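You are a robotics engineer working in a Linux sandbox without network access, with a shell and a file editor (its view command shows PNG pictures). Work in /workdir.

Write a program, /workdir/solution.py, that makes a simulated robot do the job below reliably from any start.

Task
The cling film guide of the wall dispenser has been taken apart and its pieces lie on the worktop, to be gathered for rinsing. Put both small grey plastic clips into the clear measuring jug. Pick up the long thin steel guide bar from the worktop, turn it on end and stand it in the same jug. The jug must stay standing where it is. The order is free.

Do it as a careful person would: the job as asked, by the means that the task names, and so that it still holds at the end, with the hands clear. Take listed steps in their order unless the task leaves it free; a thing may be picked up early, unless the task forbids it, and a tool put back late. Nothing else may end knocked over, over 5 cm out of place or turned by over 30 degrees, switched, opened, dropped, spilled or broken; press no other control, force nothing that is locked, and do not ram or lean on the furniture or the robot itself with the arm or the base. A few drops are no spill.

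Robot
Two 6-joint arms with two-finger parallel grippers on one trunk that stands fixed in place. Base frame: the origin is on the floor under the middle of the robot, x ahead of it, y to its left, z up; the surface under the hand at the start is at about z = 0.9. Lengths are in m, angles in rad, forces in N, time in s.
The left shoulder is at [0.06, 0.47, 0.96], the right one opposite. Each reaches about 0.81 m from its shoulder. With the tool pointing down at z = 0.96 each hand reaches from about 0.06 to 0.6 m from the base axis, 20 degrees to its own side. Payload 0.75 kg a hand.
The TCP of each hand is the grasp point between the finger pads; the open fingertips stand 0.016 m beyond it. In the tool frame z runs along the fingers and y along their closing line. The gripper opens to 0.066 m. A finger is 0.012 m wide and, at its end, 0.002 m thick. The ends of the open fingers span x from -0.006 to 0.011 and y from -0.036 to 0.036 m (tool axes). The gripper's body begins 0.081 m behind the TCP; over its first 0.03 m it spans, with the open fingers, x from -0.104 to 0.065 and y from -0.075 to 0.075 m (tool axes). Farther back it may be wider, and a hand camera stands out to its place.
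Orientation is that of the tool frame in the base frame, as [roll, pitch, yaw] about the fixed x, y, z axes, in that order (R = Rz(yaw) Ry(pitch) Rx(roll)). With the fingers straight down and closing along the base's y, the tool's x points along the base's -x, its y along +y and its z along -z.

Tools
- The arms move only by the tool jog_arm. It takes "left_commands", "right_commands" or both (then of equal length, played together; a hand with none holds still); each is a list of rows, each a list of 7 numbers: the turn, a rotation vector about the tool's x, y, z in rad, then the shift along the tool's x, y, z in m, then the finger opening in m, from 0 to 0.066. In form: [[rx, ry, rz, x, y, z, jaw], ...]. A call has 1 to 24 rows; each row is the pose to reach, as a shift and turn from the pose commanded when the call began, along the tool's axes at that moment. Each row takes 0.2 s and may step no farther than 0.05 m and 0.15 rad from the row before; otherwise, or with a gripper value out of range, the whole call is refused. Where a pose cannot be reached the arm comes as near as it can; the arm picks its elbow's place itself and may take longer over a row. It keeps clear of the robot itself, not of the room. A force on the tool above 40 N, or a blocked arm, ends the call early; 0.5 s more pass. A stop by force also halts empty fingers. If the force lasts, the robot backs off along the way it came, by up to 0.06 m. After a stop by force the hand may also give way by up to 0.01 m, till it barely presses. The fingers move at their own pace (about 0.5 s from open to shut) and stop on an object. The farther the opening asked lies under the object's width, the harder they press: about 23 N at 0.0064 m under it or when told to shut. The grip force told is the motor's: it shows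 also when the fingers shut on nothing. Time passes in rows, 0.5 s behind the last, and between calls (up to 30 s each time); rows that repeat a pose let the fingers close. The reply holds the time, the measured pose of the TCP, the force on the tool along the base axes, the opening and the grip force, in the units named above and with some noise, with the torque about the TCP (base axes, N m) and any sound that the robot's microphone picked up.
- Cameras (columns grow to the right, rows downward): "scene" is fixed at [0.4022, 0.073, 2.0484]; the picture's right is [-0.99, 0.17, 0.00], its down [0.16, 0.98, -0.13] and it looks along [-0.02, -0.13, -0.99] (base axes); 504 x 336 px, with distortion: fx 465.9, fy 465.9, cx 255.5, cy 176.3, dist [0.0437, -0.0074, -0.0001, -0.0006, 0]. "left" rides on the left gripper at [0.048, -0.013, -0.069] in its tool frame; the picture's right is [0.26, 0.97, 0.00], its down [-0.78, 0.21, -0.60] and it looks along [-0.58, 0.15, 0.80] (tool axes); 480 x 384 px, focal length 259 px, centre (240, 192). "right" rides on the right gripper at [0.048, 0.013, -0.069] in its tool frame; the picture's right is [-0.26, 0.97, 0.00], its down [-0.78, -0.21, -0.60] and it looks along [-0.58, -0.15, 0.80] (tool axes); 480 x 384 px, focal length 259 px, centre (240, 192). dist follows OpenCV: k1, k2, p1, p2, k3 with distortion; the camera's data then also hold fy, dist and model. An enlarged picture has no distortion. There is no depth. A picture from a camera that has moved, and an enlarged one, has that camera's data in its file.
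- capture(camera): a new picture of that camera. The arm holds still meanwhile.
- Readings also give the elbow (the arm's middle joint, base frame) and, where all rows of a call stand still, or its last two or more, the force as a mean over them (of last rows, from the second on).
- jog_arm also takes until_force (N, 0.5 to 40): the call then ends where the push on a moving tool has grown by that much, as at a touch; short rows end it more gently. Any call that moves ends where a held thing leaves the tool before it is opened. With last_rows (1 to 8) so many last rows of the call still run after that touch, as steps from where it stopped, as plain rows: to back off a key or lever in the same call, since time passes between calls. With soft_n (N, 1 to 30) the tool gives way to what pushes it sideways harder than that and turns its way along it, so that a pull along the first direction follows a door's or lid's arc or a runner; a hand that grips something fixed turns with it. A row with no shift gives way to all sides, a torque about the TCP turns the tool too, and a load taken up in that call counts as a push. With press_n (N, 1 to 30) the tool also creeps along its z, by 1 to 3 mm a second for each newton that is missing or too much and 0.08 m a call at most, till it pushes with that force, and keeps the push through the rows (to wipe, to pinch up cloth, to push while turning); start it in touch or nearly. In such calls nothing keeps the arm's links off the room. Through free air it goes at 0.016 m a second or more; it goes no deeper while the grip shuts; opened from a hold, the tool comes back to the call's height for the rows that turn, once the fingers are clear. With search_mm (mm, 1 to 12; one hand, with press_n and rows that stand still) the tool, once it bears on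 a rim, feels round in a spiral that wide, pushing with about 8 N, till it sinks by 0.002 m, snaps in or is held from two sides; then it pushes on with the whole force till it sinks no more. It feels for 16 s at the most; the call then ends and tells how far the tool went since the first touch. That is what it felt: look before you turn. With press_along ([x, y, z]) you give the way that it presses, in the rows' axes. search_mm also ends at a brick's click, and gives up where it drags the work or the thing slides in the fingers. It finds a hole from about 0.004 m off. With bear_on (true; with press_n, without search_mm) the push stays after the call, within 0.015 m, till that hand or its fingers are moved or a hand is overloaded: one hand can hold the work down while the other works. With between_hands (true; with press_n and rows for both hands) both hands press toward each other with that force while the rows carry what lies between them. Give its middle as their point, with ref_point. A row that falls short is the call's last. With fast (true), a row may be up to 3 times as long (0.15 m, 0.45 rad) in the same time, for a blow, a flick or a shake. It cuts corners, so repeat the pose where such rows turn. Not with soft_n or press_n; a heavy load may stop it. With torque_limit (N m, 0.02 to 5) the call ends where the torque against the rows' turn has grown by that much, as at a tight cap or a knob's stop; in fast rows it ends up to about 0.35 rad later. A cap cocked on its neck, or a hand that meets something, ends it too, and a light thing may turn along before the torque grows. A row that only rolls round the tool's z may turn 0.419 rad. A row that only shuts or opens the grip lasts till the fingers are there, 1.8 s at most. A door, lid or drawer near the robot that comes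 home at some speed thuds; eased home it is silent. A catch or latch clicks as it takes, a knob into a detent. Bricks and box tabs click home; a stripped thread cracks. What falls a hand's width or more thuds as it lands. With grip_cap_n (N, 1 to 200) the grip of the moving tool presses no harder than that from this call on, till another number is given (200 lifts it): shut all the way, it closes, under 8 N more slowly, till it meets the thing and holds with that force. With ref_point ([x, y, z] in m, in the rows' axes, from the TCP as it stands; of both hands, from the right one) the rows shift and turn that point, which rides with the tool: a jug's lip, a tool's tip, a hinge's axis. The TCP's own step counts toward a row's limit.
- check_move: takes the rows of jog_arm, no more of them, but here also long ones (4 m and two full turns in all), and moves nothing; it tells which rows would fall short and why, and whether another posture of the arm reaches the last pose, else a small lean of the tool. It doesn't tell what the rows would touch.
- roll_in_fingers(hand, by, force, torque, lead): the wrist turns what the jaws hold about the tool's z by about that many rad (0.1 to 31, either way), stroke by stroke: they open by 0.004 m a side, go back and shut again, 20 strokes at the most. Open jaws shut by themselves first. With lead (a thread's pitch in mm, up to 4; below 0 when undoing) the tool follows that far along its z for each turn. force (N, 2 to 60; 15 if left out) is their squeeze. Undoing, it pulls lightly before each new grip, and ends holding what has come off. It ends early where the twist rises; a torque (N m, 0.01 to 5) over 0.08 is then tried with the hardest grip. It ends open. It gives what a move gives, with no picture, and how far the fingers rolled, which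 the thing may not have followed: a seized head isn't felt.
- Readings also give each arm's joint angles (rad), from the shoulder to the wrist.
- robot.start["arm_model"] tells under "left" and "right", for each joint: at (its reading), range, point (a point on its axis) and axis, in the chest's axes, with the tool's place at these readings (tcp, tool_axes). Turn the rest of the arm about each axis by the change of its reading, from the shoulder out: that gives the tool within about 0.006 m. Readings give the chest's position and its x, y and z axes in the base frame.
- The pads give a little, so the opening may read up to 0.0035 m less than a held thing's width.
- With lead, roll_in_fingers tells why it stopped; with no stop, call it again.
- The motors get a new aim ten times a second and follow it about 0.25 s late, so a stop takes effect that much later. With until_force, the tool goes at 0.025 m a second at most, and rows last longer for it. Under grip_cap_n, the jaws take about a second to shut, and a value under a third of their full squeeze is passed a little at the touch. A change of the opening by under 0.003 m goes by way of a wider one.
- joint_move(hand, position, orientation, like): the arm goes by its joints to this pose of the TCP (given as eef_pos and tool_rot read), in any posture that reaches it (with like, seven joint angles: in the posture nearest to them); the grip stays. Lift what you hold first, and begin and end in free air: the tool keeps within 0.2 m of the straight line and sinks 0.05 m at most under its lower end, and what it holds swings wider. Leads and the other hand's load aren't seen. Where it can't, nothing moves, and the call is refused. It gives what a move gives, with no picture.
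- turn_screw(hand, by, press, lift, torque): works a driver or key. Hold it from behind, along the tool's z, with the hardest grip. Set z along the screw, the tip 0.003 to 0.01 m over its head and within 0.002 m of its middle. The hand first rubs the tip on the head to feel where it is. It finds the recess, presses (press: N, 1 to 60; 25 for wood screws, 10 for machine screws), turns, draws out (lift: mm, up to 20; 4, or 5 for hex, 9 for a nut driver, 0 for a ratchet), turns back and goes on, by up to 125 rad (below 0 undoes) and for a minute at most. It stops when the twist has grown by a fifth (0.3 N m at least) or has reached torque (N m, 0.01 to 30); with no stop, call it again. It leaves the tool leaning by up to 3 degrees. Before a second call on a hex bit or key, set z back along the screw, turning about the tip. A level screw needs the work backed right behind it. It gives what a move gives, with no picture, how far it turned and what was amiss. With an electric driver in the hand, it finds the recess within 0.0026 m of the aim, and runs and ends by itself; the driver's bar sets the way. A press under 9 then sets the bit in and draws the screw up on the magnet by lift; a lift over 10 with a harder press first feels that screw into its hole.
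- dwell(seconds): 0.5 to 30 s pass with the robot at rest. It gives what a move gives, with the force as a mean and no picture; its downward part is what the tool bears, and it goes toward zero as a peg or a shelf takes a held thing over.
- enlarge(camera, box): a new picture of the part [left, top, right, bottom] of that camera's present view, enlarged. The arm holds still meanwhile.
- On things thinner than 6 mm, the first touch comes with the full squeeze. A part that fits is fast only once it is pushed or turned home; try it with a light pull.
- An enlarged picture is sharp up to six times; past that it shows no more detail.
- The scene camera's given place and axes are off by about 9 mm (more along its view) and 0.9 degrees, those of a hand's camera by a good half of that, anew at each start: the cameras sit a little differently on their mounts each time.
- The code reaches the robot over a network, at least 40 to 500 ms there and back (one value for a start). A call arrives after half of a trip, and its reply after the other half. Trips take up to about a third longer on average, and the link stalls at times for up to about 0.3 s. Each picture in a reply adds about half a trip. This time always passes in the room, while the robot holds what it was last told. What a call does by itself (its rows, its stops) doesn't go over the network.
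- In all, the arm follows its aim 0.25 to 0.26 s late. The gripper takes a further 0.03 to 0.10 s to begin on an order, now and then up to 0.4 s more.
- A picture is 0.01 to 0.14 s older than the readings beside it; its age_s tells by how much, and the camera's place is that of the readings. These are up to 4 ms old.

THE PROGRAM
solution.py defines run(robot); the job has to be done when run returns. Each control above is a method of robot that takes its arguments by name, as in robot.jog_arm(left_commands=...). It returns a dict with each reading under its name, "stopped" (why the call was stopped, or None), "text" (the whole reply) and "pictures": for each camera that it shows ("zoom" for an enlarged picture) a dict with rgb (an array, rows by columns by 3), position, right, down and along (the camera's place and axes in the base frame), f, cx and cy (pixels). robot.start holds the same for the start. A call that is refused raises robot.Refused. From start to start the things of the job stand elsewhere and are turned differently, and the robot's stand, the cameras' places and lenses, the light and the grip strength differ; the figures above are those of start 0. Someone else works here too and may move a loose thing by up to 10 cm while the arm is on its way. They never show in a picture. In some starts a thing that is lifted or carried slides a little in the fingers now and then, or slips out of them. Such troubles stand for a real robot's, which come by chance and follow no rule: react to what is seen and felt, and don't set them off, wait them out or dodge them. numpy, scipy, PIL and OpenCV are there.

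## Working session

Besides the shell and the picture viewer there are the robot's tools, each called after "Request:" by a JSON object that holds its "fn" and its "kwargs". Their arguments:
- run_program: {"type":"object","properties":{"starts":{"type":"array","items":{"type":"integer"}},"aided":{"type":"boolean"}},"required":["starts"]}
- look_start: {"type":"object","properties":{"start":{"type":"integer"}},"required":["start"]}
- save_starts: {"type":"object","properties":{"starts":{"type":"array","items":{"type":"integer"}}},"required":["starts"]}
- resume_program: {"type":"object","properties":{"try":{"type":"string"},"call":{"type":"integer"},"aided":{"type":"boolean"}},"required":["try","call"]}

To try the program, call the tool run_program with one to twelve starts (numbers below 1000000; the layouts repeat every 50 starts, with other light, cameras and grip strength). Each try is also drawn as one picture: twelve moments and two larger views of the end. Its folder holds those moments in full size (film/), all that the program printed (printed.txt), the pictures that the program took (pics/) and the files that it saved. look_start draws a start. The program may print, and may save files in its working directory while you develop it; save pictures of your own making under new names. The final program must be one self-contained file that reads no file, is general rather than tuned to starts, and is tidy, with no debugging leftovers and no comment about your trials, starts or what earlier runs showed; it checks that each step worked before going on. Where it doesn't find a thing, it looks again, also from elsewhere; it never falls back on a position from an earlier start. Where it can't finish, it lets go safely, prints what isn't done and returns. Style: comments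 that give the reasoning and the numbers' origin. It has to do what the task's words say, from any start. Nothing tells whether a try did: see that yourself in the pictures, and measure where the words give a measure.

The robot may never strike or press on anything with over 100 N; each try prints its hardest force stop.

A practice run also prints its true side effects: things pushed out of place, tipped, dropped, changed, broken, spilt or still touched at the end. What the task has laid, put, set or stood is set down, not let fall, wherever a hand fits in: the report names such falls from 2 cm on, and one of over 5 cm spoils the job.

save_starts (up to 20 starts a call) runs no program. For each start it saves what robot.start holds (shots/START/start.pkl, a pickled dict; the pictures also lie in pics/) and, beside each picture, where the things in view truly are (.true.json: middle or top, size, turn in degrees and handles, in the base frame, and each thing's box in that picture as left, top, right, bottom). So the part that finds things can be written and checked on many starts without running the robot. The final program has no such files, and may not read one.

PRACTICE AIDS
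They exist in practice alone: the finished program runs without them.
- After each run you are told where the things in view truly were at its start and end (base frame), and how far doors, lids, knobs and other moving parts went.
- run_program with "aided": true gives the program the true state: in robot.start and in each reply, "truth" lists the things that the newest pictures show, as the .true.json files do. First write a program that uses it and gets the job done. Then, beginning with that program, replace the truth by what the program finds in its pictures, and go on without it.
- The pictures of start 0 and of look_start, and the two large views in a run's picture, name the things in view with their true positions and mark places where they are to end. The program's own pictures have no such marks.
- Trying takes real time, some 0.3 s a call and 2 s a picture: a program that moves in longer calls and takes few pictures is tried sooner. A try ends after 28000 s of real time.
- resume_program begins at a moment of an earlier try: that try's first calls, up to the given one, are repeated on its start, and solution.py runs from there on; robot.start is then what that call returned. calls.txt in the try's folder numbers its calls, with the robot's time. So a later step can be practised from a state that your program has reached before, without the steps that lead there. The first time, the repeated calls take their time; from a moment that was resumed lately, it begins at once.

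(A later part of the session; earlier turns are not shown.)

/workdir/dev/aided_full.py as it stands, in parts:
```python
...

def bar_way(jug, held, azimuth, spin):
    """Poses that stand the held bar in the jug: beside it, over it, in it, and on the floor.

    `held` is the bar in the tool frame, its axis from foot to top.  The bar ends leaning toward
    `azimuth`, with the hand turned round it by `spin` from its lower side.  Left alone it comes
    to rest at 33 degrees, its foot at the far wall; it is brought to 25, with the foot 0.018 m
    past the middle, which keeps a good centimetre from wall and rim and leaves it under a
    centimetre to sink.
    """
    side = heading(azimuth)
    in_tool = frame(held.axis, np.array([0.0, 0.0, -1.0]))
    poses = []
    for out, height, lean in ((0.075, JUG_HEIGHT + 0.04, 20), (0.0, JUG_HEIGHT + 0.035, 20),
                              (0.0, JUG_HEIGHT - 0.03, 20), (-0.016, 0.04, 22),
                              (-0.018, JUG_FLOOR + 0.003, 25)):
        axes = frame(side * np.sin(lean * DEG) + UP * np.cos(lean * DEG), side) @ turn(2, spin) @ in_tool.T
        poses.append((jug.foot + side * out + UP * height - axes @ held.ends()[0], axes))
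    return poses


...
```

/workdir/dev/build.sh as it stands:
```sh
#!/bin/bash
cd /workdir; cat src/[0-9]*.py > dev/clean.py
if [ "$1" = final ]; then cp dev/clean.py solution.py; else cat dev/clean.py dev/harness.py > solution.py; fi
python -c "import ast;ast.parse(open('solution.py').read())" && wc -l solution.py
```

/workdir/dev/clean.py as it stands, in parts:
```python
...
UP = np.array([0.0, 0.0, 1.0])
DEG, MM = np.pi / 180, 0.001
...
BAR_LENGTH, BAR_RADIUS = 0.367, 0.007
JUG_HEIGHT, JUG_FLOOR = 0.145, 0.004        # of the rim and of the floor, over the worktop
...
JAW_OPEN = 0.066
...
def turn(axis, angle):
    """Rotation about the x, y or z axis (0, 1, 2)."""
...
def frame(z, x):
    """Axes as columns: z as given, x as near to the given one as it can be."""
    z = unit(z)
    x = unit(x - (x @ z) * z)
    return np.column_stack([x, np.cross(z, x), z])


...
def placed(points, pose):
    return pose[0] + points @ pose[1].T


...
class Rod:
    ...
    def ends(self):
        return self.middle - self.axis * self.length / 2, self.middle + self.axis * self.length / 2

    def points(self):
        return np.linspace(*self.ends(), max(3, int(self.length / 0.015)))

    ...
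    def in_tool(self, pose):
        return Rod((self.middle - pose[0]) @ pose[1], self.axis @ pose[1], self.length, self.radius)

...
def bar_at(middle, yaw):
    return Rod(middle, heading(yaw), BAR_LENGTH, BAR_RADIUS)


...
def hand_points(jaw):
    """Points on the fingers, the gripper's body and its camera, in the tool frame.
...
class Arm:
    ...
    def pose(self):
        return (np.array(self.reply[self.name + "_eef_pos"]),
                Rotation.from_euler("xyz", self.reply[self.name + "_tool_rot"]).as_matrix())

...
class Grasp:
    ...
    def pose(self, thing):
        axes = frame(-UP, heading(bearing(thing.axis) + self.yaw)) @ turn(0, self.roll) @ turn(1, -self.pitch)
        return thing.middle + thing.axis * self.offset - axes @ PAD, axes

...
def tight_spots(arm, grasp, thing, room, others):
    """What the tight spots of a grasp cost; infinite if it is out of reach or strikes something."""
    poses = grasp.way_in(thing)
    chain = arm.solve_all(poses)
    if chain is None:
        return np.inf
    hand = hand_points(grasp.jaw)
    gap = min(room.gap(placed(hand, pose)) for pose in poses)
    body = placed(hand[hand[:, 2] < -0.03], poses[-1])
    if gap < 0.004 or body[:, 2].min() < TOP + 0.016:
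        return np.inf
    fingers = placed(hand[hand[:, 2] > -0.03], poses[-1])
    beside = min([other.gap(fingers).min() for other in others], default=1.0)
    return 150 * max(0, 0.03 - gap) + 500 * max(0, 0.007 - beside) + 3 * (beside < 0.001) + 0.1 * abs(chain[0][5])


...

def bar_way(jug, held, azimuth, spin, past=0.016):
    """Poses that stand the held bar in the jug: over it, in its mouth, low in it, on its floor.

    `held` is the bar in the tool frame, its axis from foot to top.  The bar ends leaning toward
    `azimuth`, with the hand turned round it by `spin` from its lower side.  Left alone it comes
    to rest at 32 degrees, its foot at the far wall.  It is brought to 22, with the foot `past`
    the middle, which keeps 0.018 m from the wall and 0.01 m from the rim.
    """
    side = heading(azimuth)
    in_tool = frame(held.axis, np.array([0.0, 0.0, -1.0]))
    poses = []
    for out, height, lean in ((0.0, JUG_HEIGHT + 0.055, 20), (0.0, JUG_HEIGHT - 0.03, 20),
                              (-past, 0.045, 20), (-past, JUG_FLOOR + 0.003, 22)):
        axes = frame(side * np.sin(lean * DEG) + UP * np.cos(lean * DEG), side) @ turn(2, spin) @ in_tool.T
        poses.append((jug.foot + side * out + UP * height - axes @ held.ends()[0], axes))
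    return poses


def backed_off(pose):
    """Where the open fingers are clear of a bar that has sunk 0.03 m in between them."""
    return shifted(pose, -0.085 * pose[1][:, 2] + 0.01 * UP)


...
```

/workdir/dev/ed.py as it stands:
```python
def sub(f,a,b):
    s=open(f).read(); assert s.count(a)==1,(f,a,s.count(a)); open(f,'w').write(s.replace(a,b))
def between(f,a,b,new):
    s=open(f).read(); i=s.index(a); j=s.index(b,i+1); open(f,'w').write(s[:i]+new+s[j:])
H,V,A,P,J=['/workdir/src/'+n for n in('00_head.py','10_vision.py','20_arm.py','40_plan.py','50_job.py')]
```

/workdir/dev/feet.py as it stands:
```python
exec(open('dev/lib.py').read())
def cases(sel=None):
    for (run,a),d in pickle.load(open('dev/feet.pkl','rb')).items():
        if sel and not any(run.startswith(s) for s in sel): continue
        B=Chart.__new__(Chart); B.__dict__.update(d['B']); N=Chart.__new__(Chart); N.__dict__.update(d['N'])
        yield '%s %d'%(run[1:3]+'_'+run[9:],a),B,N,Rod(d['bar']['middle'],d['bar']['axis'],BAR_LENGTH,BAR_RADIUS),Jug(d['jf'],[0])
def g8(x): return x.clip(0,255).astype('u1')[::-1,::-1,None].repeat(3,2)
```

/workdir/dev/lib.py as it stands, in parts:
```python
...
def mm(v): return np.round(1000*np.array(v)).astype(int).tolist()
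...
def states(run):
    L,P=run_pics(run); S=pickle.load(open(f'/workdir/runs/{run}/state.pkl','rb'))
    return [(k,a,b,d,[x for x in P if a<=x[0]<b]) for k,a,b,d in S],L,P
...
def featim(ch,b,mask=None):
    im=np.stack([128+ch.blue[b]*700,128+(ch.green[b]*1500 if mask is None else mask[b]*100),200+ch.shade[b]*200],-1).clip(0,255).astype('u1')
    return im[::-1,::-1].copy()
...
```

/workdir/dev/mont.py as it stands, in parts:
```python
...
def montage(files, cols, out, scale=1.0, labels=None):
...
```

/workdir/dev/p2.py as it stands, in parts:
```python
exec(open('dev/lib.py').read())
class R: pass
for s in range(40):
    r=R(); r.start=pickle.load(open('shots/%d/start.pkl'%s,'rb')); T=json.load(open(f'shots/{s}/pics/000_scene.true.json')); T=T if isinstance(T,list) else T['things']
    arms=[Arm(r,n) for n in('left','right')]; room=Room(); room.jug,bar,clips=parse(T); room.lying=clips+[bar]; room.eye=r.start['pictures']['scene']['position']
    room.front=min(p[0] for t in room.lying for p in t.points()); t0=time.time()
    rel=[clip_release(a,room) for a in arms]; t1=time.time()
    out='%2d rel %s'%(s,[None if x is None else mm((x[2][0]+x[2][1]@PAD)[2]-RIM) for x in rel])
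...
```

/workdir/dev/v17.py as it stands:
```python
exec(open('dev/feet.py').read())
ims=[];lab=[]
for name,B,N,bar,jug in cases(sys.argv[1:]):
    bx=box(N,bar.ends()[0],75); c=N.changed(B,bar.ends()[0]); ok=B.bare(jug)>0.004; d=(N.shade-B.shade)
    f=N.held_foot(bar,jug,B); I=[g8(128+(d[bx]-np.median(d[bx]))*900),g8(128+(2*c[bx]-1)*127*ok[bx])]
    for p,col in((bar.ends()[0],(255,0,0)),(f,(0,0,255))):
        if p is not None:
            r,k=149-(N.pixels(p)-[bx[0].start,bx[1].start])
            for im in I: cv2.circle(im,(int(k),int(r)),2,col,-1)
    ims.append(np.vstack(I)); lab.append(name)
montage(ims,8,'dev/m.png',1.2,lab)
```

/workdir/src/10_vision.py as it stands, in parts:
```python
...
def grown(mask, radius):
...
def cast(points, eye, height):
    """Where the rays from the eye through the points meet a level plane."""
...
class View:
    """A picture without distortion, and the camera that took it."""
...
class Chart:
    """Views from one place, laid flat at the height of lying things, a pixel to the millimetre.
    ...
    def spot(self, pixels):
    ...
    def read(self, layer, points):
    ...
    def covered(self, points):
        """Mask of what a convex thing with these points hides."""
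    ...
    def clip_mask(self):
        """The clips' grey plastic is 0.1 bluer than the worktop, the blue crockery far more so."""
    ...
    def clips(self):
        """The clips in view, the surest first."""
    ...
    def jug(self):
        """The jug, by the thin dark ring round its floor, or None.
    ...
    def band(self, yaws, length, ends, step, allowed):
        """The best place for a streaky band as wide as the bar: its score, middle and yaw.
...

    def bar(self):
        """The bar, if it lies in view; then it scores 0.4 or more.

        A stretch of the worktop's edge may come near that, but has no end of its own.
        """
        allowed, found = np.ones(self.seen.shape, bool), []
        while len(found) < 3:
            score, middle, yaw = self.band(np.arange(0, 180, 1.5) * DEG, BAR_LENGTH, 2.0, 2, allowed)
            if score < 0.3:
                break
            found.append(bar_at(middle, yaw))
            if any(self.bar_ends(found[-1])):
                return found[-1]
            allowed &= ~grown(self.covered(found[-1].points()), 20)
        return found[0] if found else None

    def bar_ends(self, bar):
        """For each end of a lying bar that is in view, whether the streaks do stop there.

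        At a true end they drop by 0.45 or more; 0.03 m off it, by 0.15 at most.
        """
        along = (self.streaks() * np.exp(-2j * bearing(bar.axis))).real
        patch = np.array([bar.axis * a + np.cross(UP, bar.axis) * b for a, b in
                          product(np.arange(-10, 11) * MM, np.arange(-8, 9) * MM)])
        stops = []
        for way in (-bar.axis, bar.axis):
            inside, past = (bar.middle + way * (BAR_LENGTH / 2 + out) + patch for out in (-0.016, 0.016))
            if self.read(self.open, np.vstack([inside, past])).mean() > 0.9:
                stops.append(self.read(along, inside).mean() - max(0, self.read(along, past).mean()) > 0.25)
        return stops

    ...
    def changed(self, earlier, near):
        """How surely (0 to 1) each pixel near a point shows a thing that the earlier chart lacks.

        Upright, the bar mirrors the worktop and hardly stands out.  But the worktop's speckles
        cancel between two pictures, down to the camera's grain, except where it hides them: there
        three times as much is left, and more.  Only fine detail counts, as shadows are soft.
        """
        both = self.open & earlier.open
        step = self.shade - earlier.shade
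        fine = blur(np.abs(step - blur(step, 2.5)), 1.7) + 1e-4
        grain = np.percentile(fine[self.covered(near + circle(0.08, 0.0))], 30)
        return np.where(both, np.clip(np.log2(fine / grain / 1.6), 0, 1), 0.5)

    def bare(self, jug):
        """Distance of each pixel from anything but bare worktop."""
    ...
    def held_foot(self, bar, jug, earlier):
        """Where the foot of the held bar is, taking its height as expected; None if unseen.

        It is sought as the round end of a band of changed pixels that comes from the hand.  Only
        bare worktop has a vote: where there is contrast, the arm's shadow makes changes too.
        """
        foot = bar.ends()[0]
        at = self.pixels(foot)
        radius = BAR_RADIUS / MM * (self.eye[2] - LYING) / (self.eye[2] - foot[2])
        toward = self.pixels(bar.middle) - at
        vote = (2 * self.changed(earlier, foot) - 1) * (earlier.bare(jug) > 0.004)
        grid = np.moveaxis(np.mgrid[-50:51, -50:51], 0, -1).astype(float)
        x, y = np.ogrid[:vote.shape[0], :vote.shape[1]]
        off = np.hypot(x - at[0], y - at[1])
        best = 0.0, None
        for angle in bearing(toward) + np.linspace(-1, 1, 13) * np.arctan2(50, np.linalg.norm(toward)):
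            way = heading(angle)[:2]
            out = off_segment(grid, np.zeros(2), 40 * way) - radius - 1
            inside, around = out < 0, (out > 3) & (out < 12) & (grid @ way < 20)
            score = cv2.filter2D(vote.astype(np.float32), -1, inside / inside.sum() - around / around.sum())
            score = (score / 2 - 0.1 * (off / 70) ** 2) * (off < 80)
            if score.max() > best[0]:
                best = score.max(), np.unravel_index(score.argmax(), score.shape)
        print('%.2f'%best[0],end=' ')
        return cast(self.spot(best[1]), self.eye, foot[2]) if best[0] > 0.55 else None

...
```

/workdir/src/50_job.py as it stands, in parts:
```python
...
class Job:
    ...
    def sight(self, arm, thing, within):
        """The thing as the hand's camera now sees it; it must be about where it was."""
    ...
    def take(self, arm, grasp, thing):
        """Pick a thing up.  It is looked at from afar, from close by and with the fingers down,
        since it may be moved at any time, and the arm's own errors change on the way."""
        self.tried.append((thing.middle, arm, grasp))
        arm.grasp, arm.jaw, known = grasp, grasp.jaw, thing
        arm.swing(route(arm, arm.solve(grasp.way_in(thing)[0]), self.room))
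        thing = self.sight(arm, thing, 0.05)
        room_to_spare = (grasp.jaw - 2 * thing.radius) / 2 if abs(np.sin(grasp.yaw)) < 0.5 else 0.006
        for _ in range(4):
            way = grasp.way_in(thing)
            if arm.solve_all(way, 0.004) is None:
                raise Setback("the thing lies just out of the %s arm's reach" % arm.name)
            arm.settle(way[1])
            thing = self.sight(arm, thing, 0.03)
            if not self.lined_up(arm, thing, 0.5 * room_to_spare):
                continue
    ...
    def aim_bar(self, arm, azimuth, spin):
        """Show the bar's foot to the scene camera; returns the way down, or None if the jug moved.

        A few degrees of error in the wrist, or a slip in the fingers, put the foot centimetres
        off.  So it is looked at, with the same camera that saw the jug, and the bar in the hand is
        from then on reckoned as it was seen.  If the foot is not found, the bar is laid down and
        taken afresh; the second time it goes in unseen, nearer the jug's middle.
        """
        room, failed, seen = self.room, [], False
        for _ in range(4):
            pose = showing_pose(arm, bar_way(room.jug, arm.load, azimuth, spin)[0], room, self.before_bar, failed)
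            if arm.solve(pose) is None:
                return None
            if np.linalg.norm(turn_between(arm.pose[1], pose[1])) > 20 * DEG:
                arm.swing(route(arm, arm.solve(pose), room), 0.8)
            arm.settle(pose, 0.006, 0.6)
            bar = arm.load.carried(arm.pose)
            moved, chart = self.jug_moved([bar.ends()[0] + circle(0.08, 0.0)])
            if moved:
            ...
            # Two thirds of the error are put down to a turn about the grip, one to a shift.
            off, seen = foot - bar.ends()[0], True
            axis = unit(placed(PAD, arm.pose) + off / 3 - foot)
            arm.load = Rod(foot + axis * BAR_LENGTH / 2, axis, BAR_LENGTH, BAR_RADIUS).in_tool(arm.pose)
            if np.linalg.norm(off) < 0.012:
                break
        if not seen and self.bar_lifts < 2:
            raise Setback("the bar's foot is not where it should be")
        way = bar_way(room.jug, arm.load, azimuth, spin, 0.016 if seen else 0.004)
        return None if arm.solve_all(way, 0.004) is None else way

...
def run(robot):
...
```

View /workdir/dev/m.png

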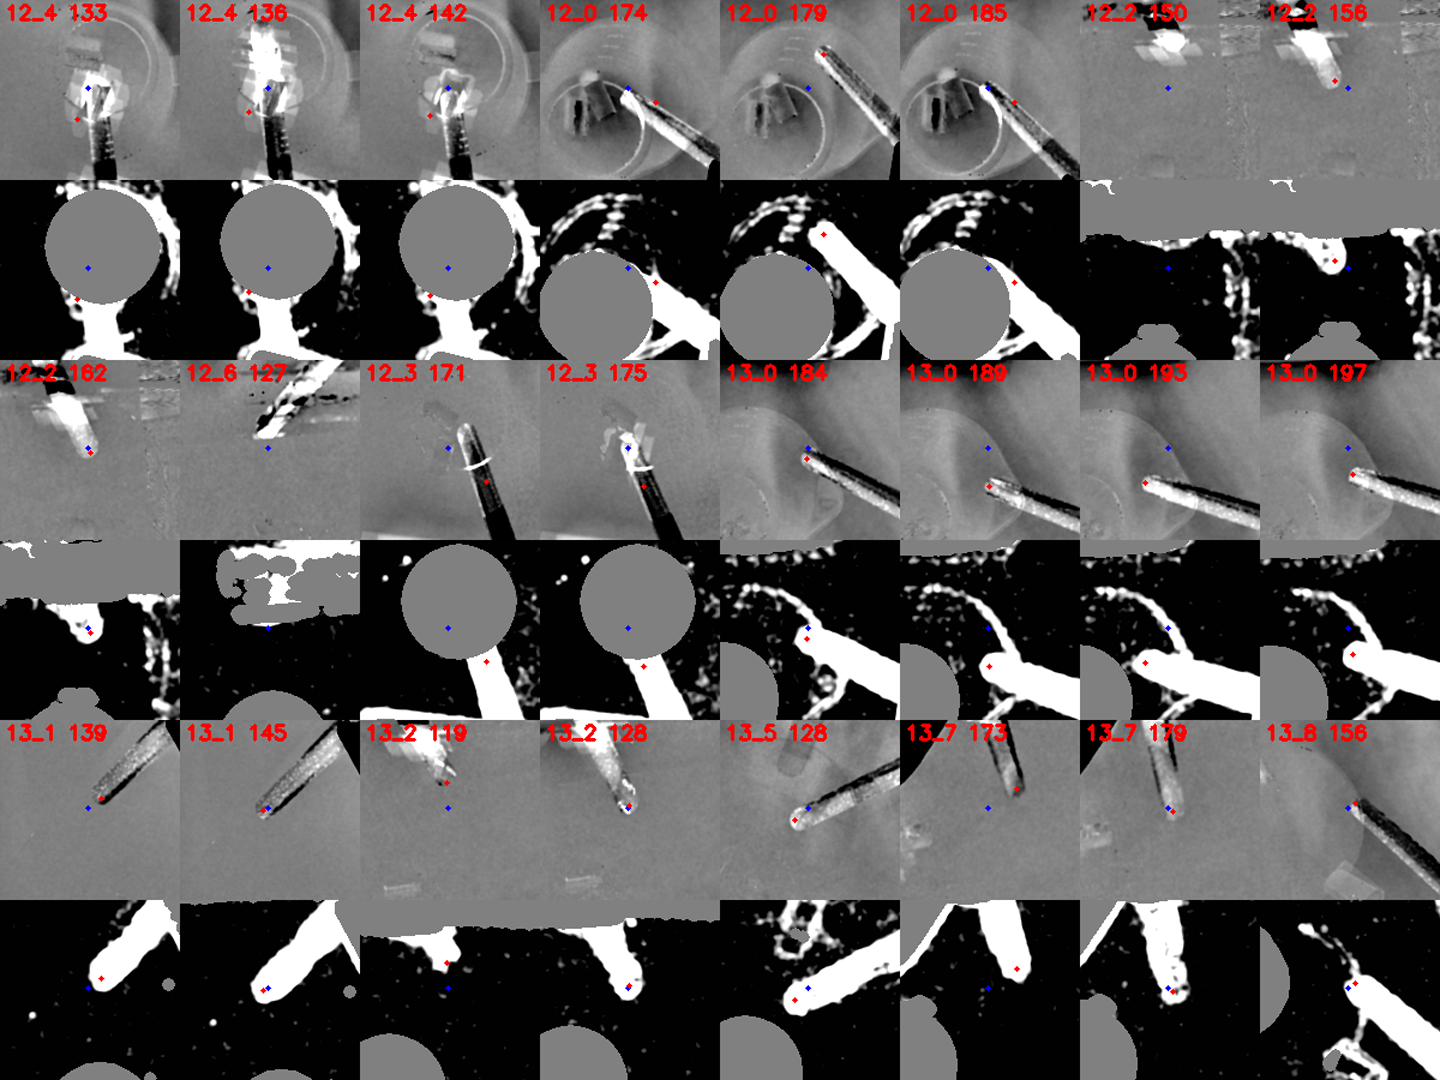

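```bash
cd /workdir && python - <<'E'
exec(open('dev/ed.py').read())
sub(V,"        print('%.2f'%best[0],end=' ')\n        return cast(self.spot(best[1]), self.eye, foot[2]) if best[0] > 0.55 else None",
'''        if best[0] < 0.6 or bare[best[1]] < 0.016:          # the bar may run on unseen from there
            return None
        return cast(self.spot(best[1]), self.eye, foot[2])''')
sub(V,"        vote = (2 * self.changed(earlier, foot) - 1) * (earlier.bare(jug) > 0.004)","        bare = earlier.bare(jug)\n        vote = (2 * self.changed(earlier, foot) - 1) * (bare > 0.004)")
sub(V,"- radius - 1","- radius - 2")
sub(V,"fine / grain / 1.6","fine / grain / 1.8")
between(V,'    def bar(self):','    def bar_ends','''    def bar(self):
        """The bar, if it lies in view and within the arms' reach; then it scores 0.4 or more.

        A stretch of the worktop's edge may come near that, but has no two ends of its own.
        """
        allowed, found = np.zeros(self.seen.shape, bool), []
        allowed[:int((0.75 - self.corner[0]) / MM)] = True
        while len(found) < 3 and not (found and sum(self.bar_ends(found[-1])) == 2):
            score, middle, yaw = self.band(np.arange(0, 180, 1.5) * DEG, BAR_LENGTH, 2.0, 2, allowed)
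            if score < 0.3:
                break
            found.append(bar_at(middle, yaw))
            allowed &= ~grown(self.covered(found[-1].points()), 20)
        return max(found, key=lambda bar: sum(self.bar_ends(bar)), default=None)

''')
sub(P,'''    to rest at 32 degrees, its foot at the far wall.  It is brought to 22, with the foot `past`
    the middle, which keeps 0.018 m from the wall and 0.01 m from the rim.
''','''    to rest at 32 degrees, its foot at the far wall.  It is brought to 18, with the foot `past`
    the middle, which keeps 0.018 m from both the wall and the rim.
''')
between(P,"    poses = []\n    for out, height, lean","def backed_off",'''    axes = frame(side * np.sin(18 * DEG) + UP * np.cos(18 * DEG), side) @ turn(2, spin) @ in_tool.T
    feet = (0.0, JUG_HEIGHT + 0.055), (0.0, JUG_HEIGHT - 0.03), (-0.016, 0.045), (-0.016, JUG_FLOOR + 0.003)
    return [(jug.foot + side * out + UP * height - axes @ held.ends()[0], axes) for out, height in feet]


''')
sub(P,"def bar_way(jug, held, azimuth, spin, past=0.016):","def bar_way(jug, held, azimuth, spin):")
sub(P,"with the foot `past`\n    the middle, which keeps","with the foot 0.016 m\n    past the middle, which keeps")
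sub(J,"bar_way(room.jug, arm.load, azimuth, spin, 0.016 if seen else 0.004)","bar_way(room.jug, arm.load, azimuth, spin)")
sub(J,"the second time it goes in unseen, nearer the jug's middle.","the second time it goes in by the arm's readings alone.")
E
python dev/v17.py 013 >/dev/null
cat > dev/sights.py <<'E'
exec(open('dev/lib.py').read())
def sight_chart(d,pic):
    v=View(pic[2]); pose=d['pose']
    if d['mounts']: v.eye+=pose[1]@np.median(d['mounts'],axis=0)
    t=d['thing']; near=t['middle']+t['axis']*d['offset']; return Chart([v],near-0.14,near+0.14),near
if __name__=='__main__':
  ims=[];lab=[]
  for spec in sys.argv[1:]:
    run,*idx=spec.split(':'); S,L,P=states(run)
    for k,a,b,d,pics in S:
        if k=='sight' and (str(b) in idx if idx else d['seen'] is None):
            ch,near=sight_chart(d,pics[0]); im=cv2.resize(pics[0][2]['rgb'][:,:,::-1],(350,280)); print(run,b,[mm(c.middle-near) for c in ch.clips()],'mount',mm(np.median(d['mounts'],axis=0)) if d['mounts'] else None)
            ims.append(np.hstack([im,featim(ch,(slice(None),slice(None)),ch.clip_mask())*np.where(ch.open,1,0.5)[::-1,::-1,None]]).astype('u1')); lab.append(run[1:]+' %d'%b)
  montage(ims,2,'dev/m.png',1.1,lab)
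E
python dev/sights.py 013_start8 013_start0 012_start1 012_start3
```

```text
013_start8 63 [] mount [7, 1, -5]
013_start0 94 [[16, 77, 0]] mount [-5, -3, 5]
012_start1 17 [[-25, -74, 0]] mount [1, -2, -8]
012_start3 13 [[65, 7, 0]] mount [-8, 8, -1]
```

View /workdir/dev/m.png

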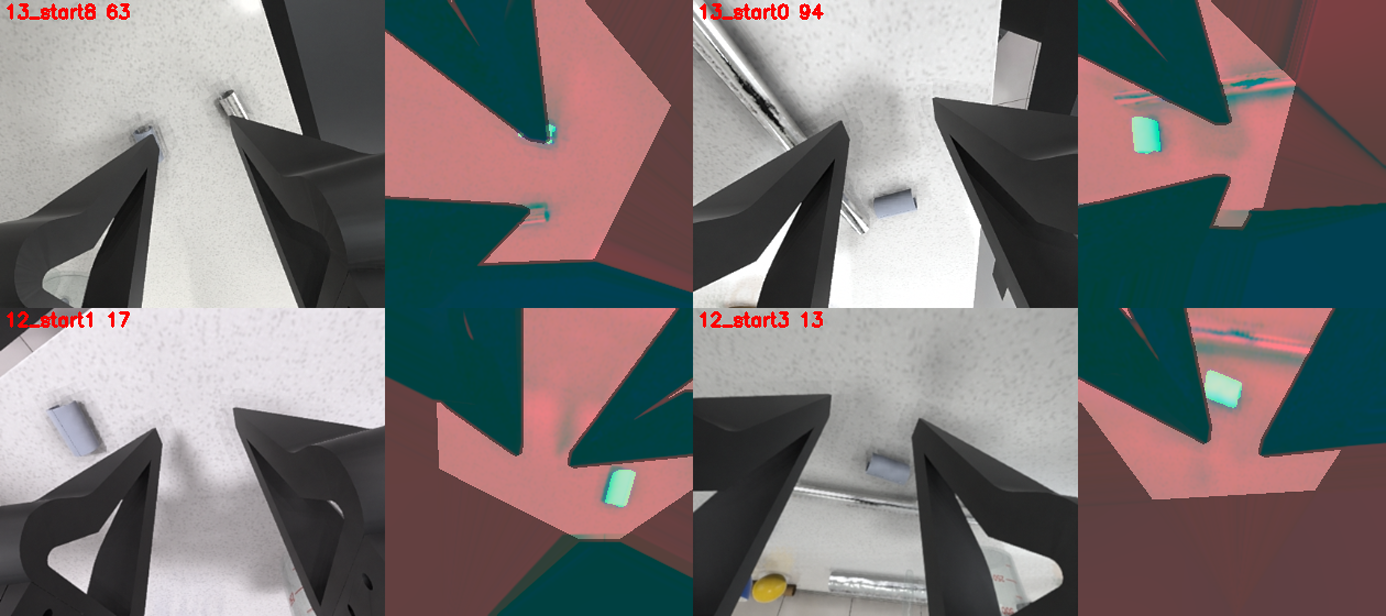

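```bash
cd /workdir && python - <<'E'
exec(open('dev/ed.py').read())
sub(J,'''        arm.grasp, arm.jaw, known = grasp, grasp.jaw, thing
''','''        arm.grasp, arm.jaw, known = grasp, JAW_OPEN, thing  # wide open, the fingers hide least
''')
sub(J,'''        thing = self.sight(arm, thing, 0.05)
''','''        thing, arm.jaw = self.sight(arm, thing, 0.05), grasp.jaw
''')
sub(P,'''    gap = min(room.gap(placed(hand, pose)) for pose in poses)
''','''    gap = min(room.gap(placed(hand, pose)) for pose in poses[1:])
    gap = min(gap, room.gap(placed(hand_points(JAW_OPEN), poses[0])))
''')
E
dev/build.sh; python dev/p2.py 2>&1 | grep -c "None, None"; python dev/p2.py | awk '{print $1, $(NF-3),$(NF-2),$(NF-1),$NF}' | tr '\n' ';'
```

```text
1505 solution.py
0
0 t 0.3 0.3 0.1;1 t 0.7 0.5 0.2;2 t 0.3 0.5 0.1;3 bar [(4.2, 1.2), None];4 [(0.7, 1.2), (0.7, 1.3)];5 bar [None, (0.1, 1.2)];6 bar [None, (0.2, 1.0)];7 bar [None, (5.2, 1.3)];8 bar [None, (0.1, 1.1)];9 [(0.1, 2.1), (0.1, 1.2)];10 bar [None, (0.1, 1.1)];11 [(0.7, 1.2), (0.1, 1.1)];12 [(3.0, 1.2), (0.7, 1.1)];13 [(3.2, 1.2), (0.8, 1.2)];14 [(1.3, 1.4), (0.1, 1.1)];15 bar [None, (1.7, 1.2)];16 bar [None, (0.1, 1.1)];17 bar [(0.1, 1.1), None];18 [(0.7, 1.6), (0.1, 1.2)];19 [(0.7, 1.3), (0.1, 1.2)];20 [(4.4, 1.2), (2.7, 1.1)];21 [(0.7, 1.4), (2.9, 2.3)];22 [(2.3, 1.1), (0.8, 3.2)];23 bar [(4.1, 1.4), None];24 [(0.7, 1.6), (0.6, 1.4)];25 [(2.2, 1.2), (3.6, 1.5)];26 bar [None, (0.1, 1.7)];27 bar [None, (0.1, 1.1)];28 [(0.1, 1.2), (0.1, 2.4)];29 [(4.9, 1.2), (1.1, 1.5)];30 bar [(0.1, 1.2), None];31 [(0.1, 1.2), (0.7, 1.3)];32 [(2.1, 1.2), (0.8, 1.3)];33 [(2.8, 1.1), (0.1, 1.2)];34 [(0.7, 1.2), (0.1, 1.2)];35 [(0.1, 1.8), (6.1, 1.1)];36 bar [None, (0.1, 1.1)];37 [(2.9, 1.6), (8.6, 1.2)];38 bar [None, (0.1, 1.1)];39 bar [None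, (0.1, 1.2)];
```

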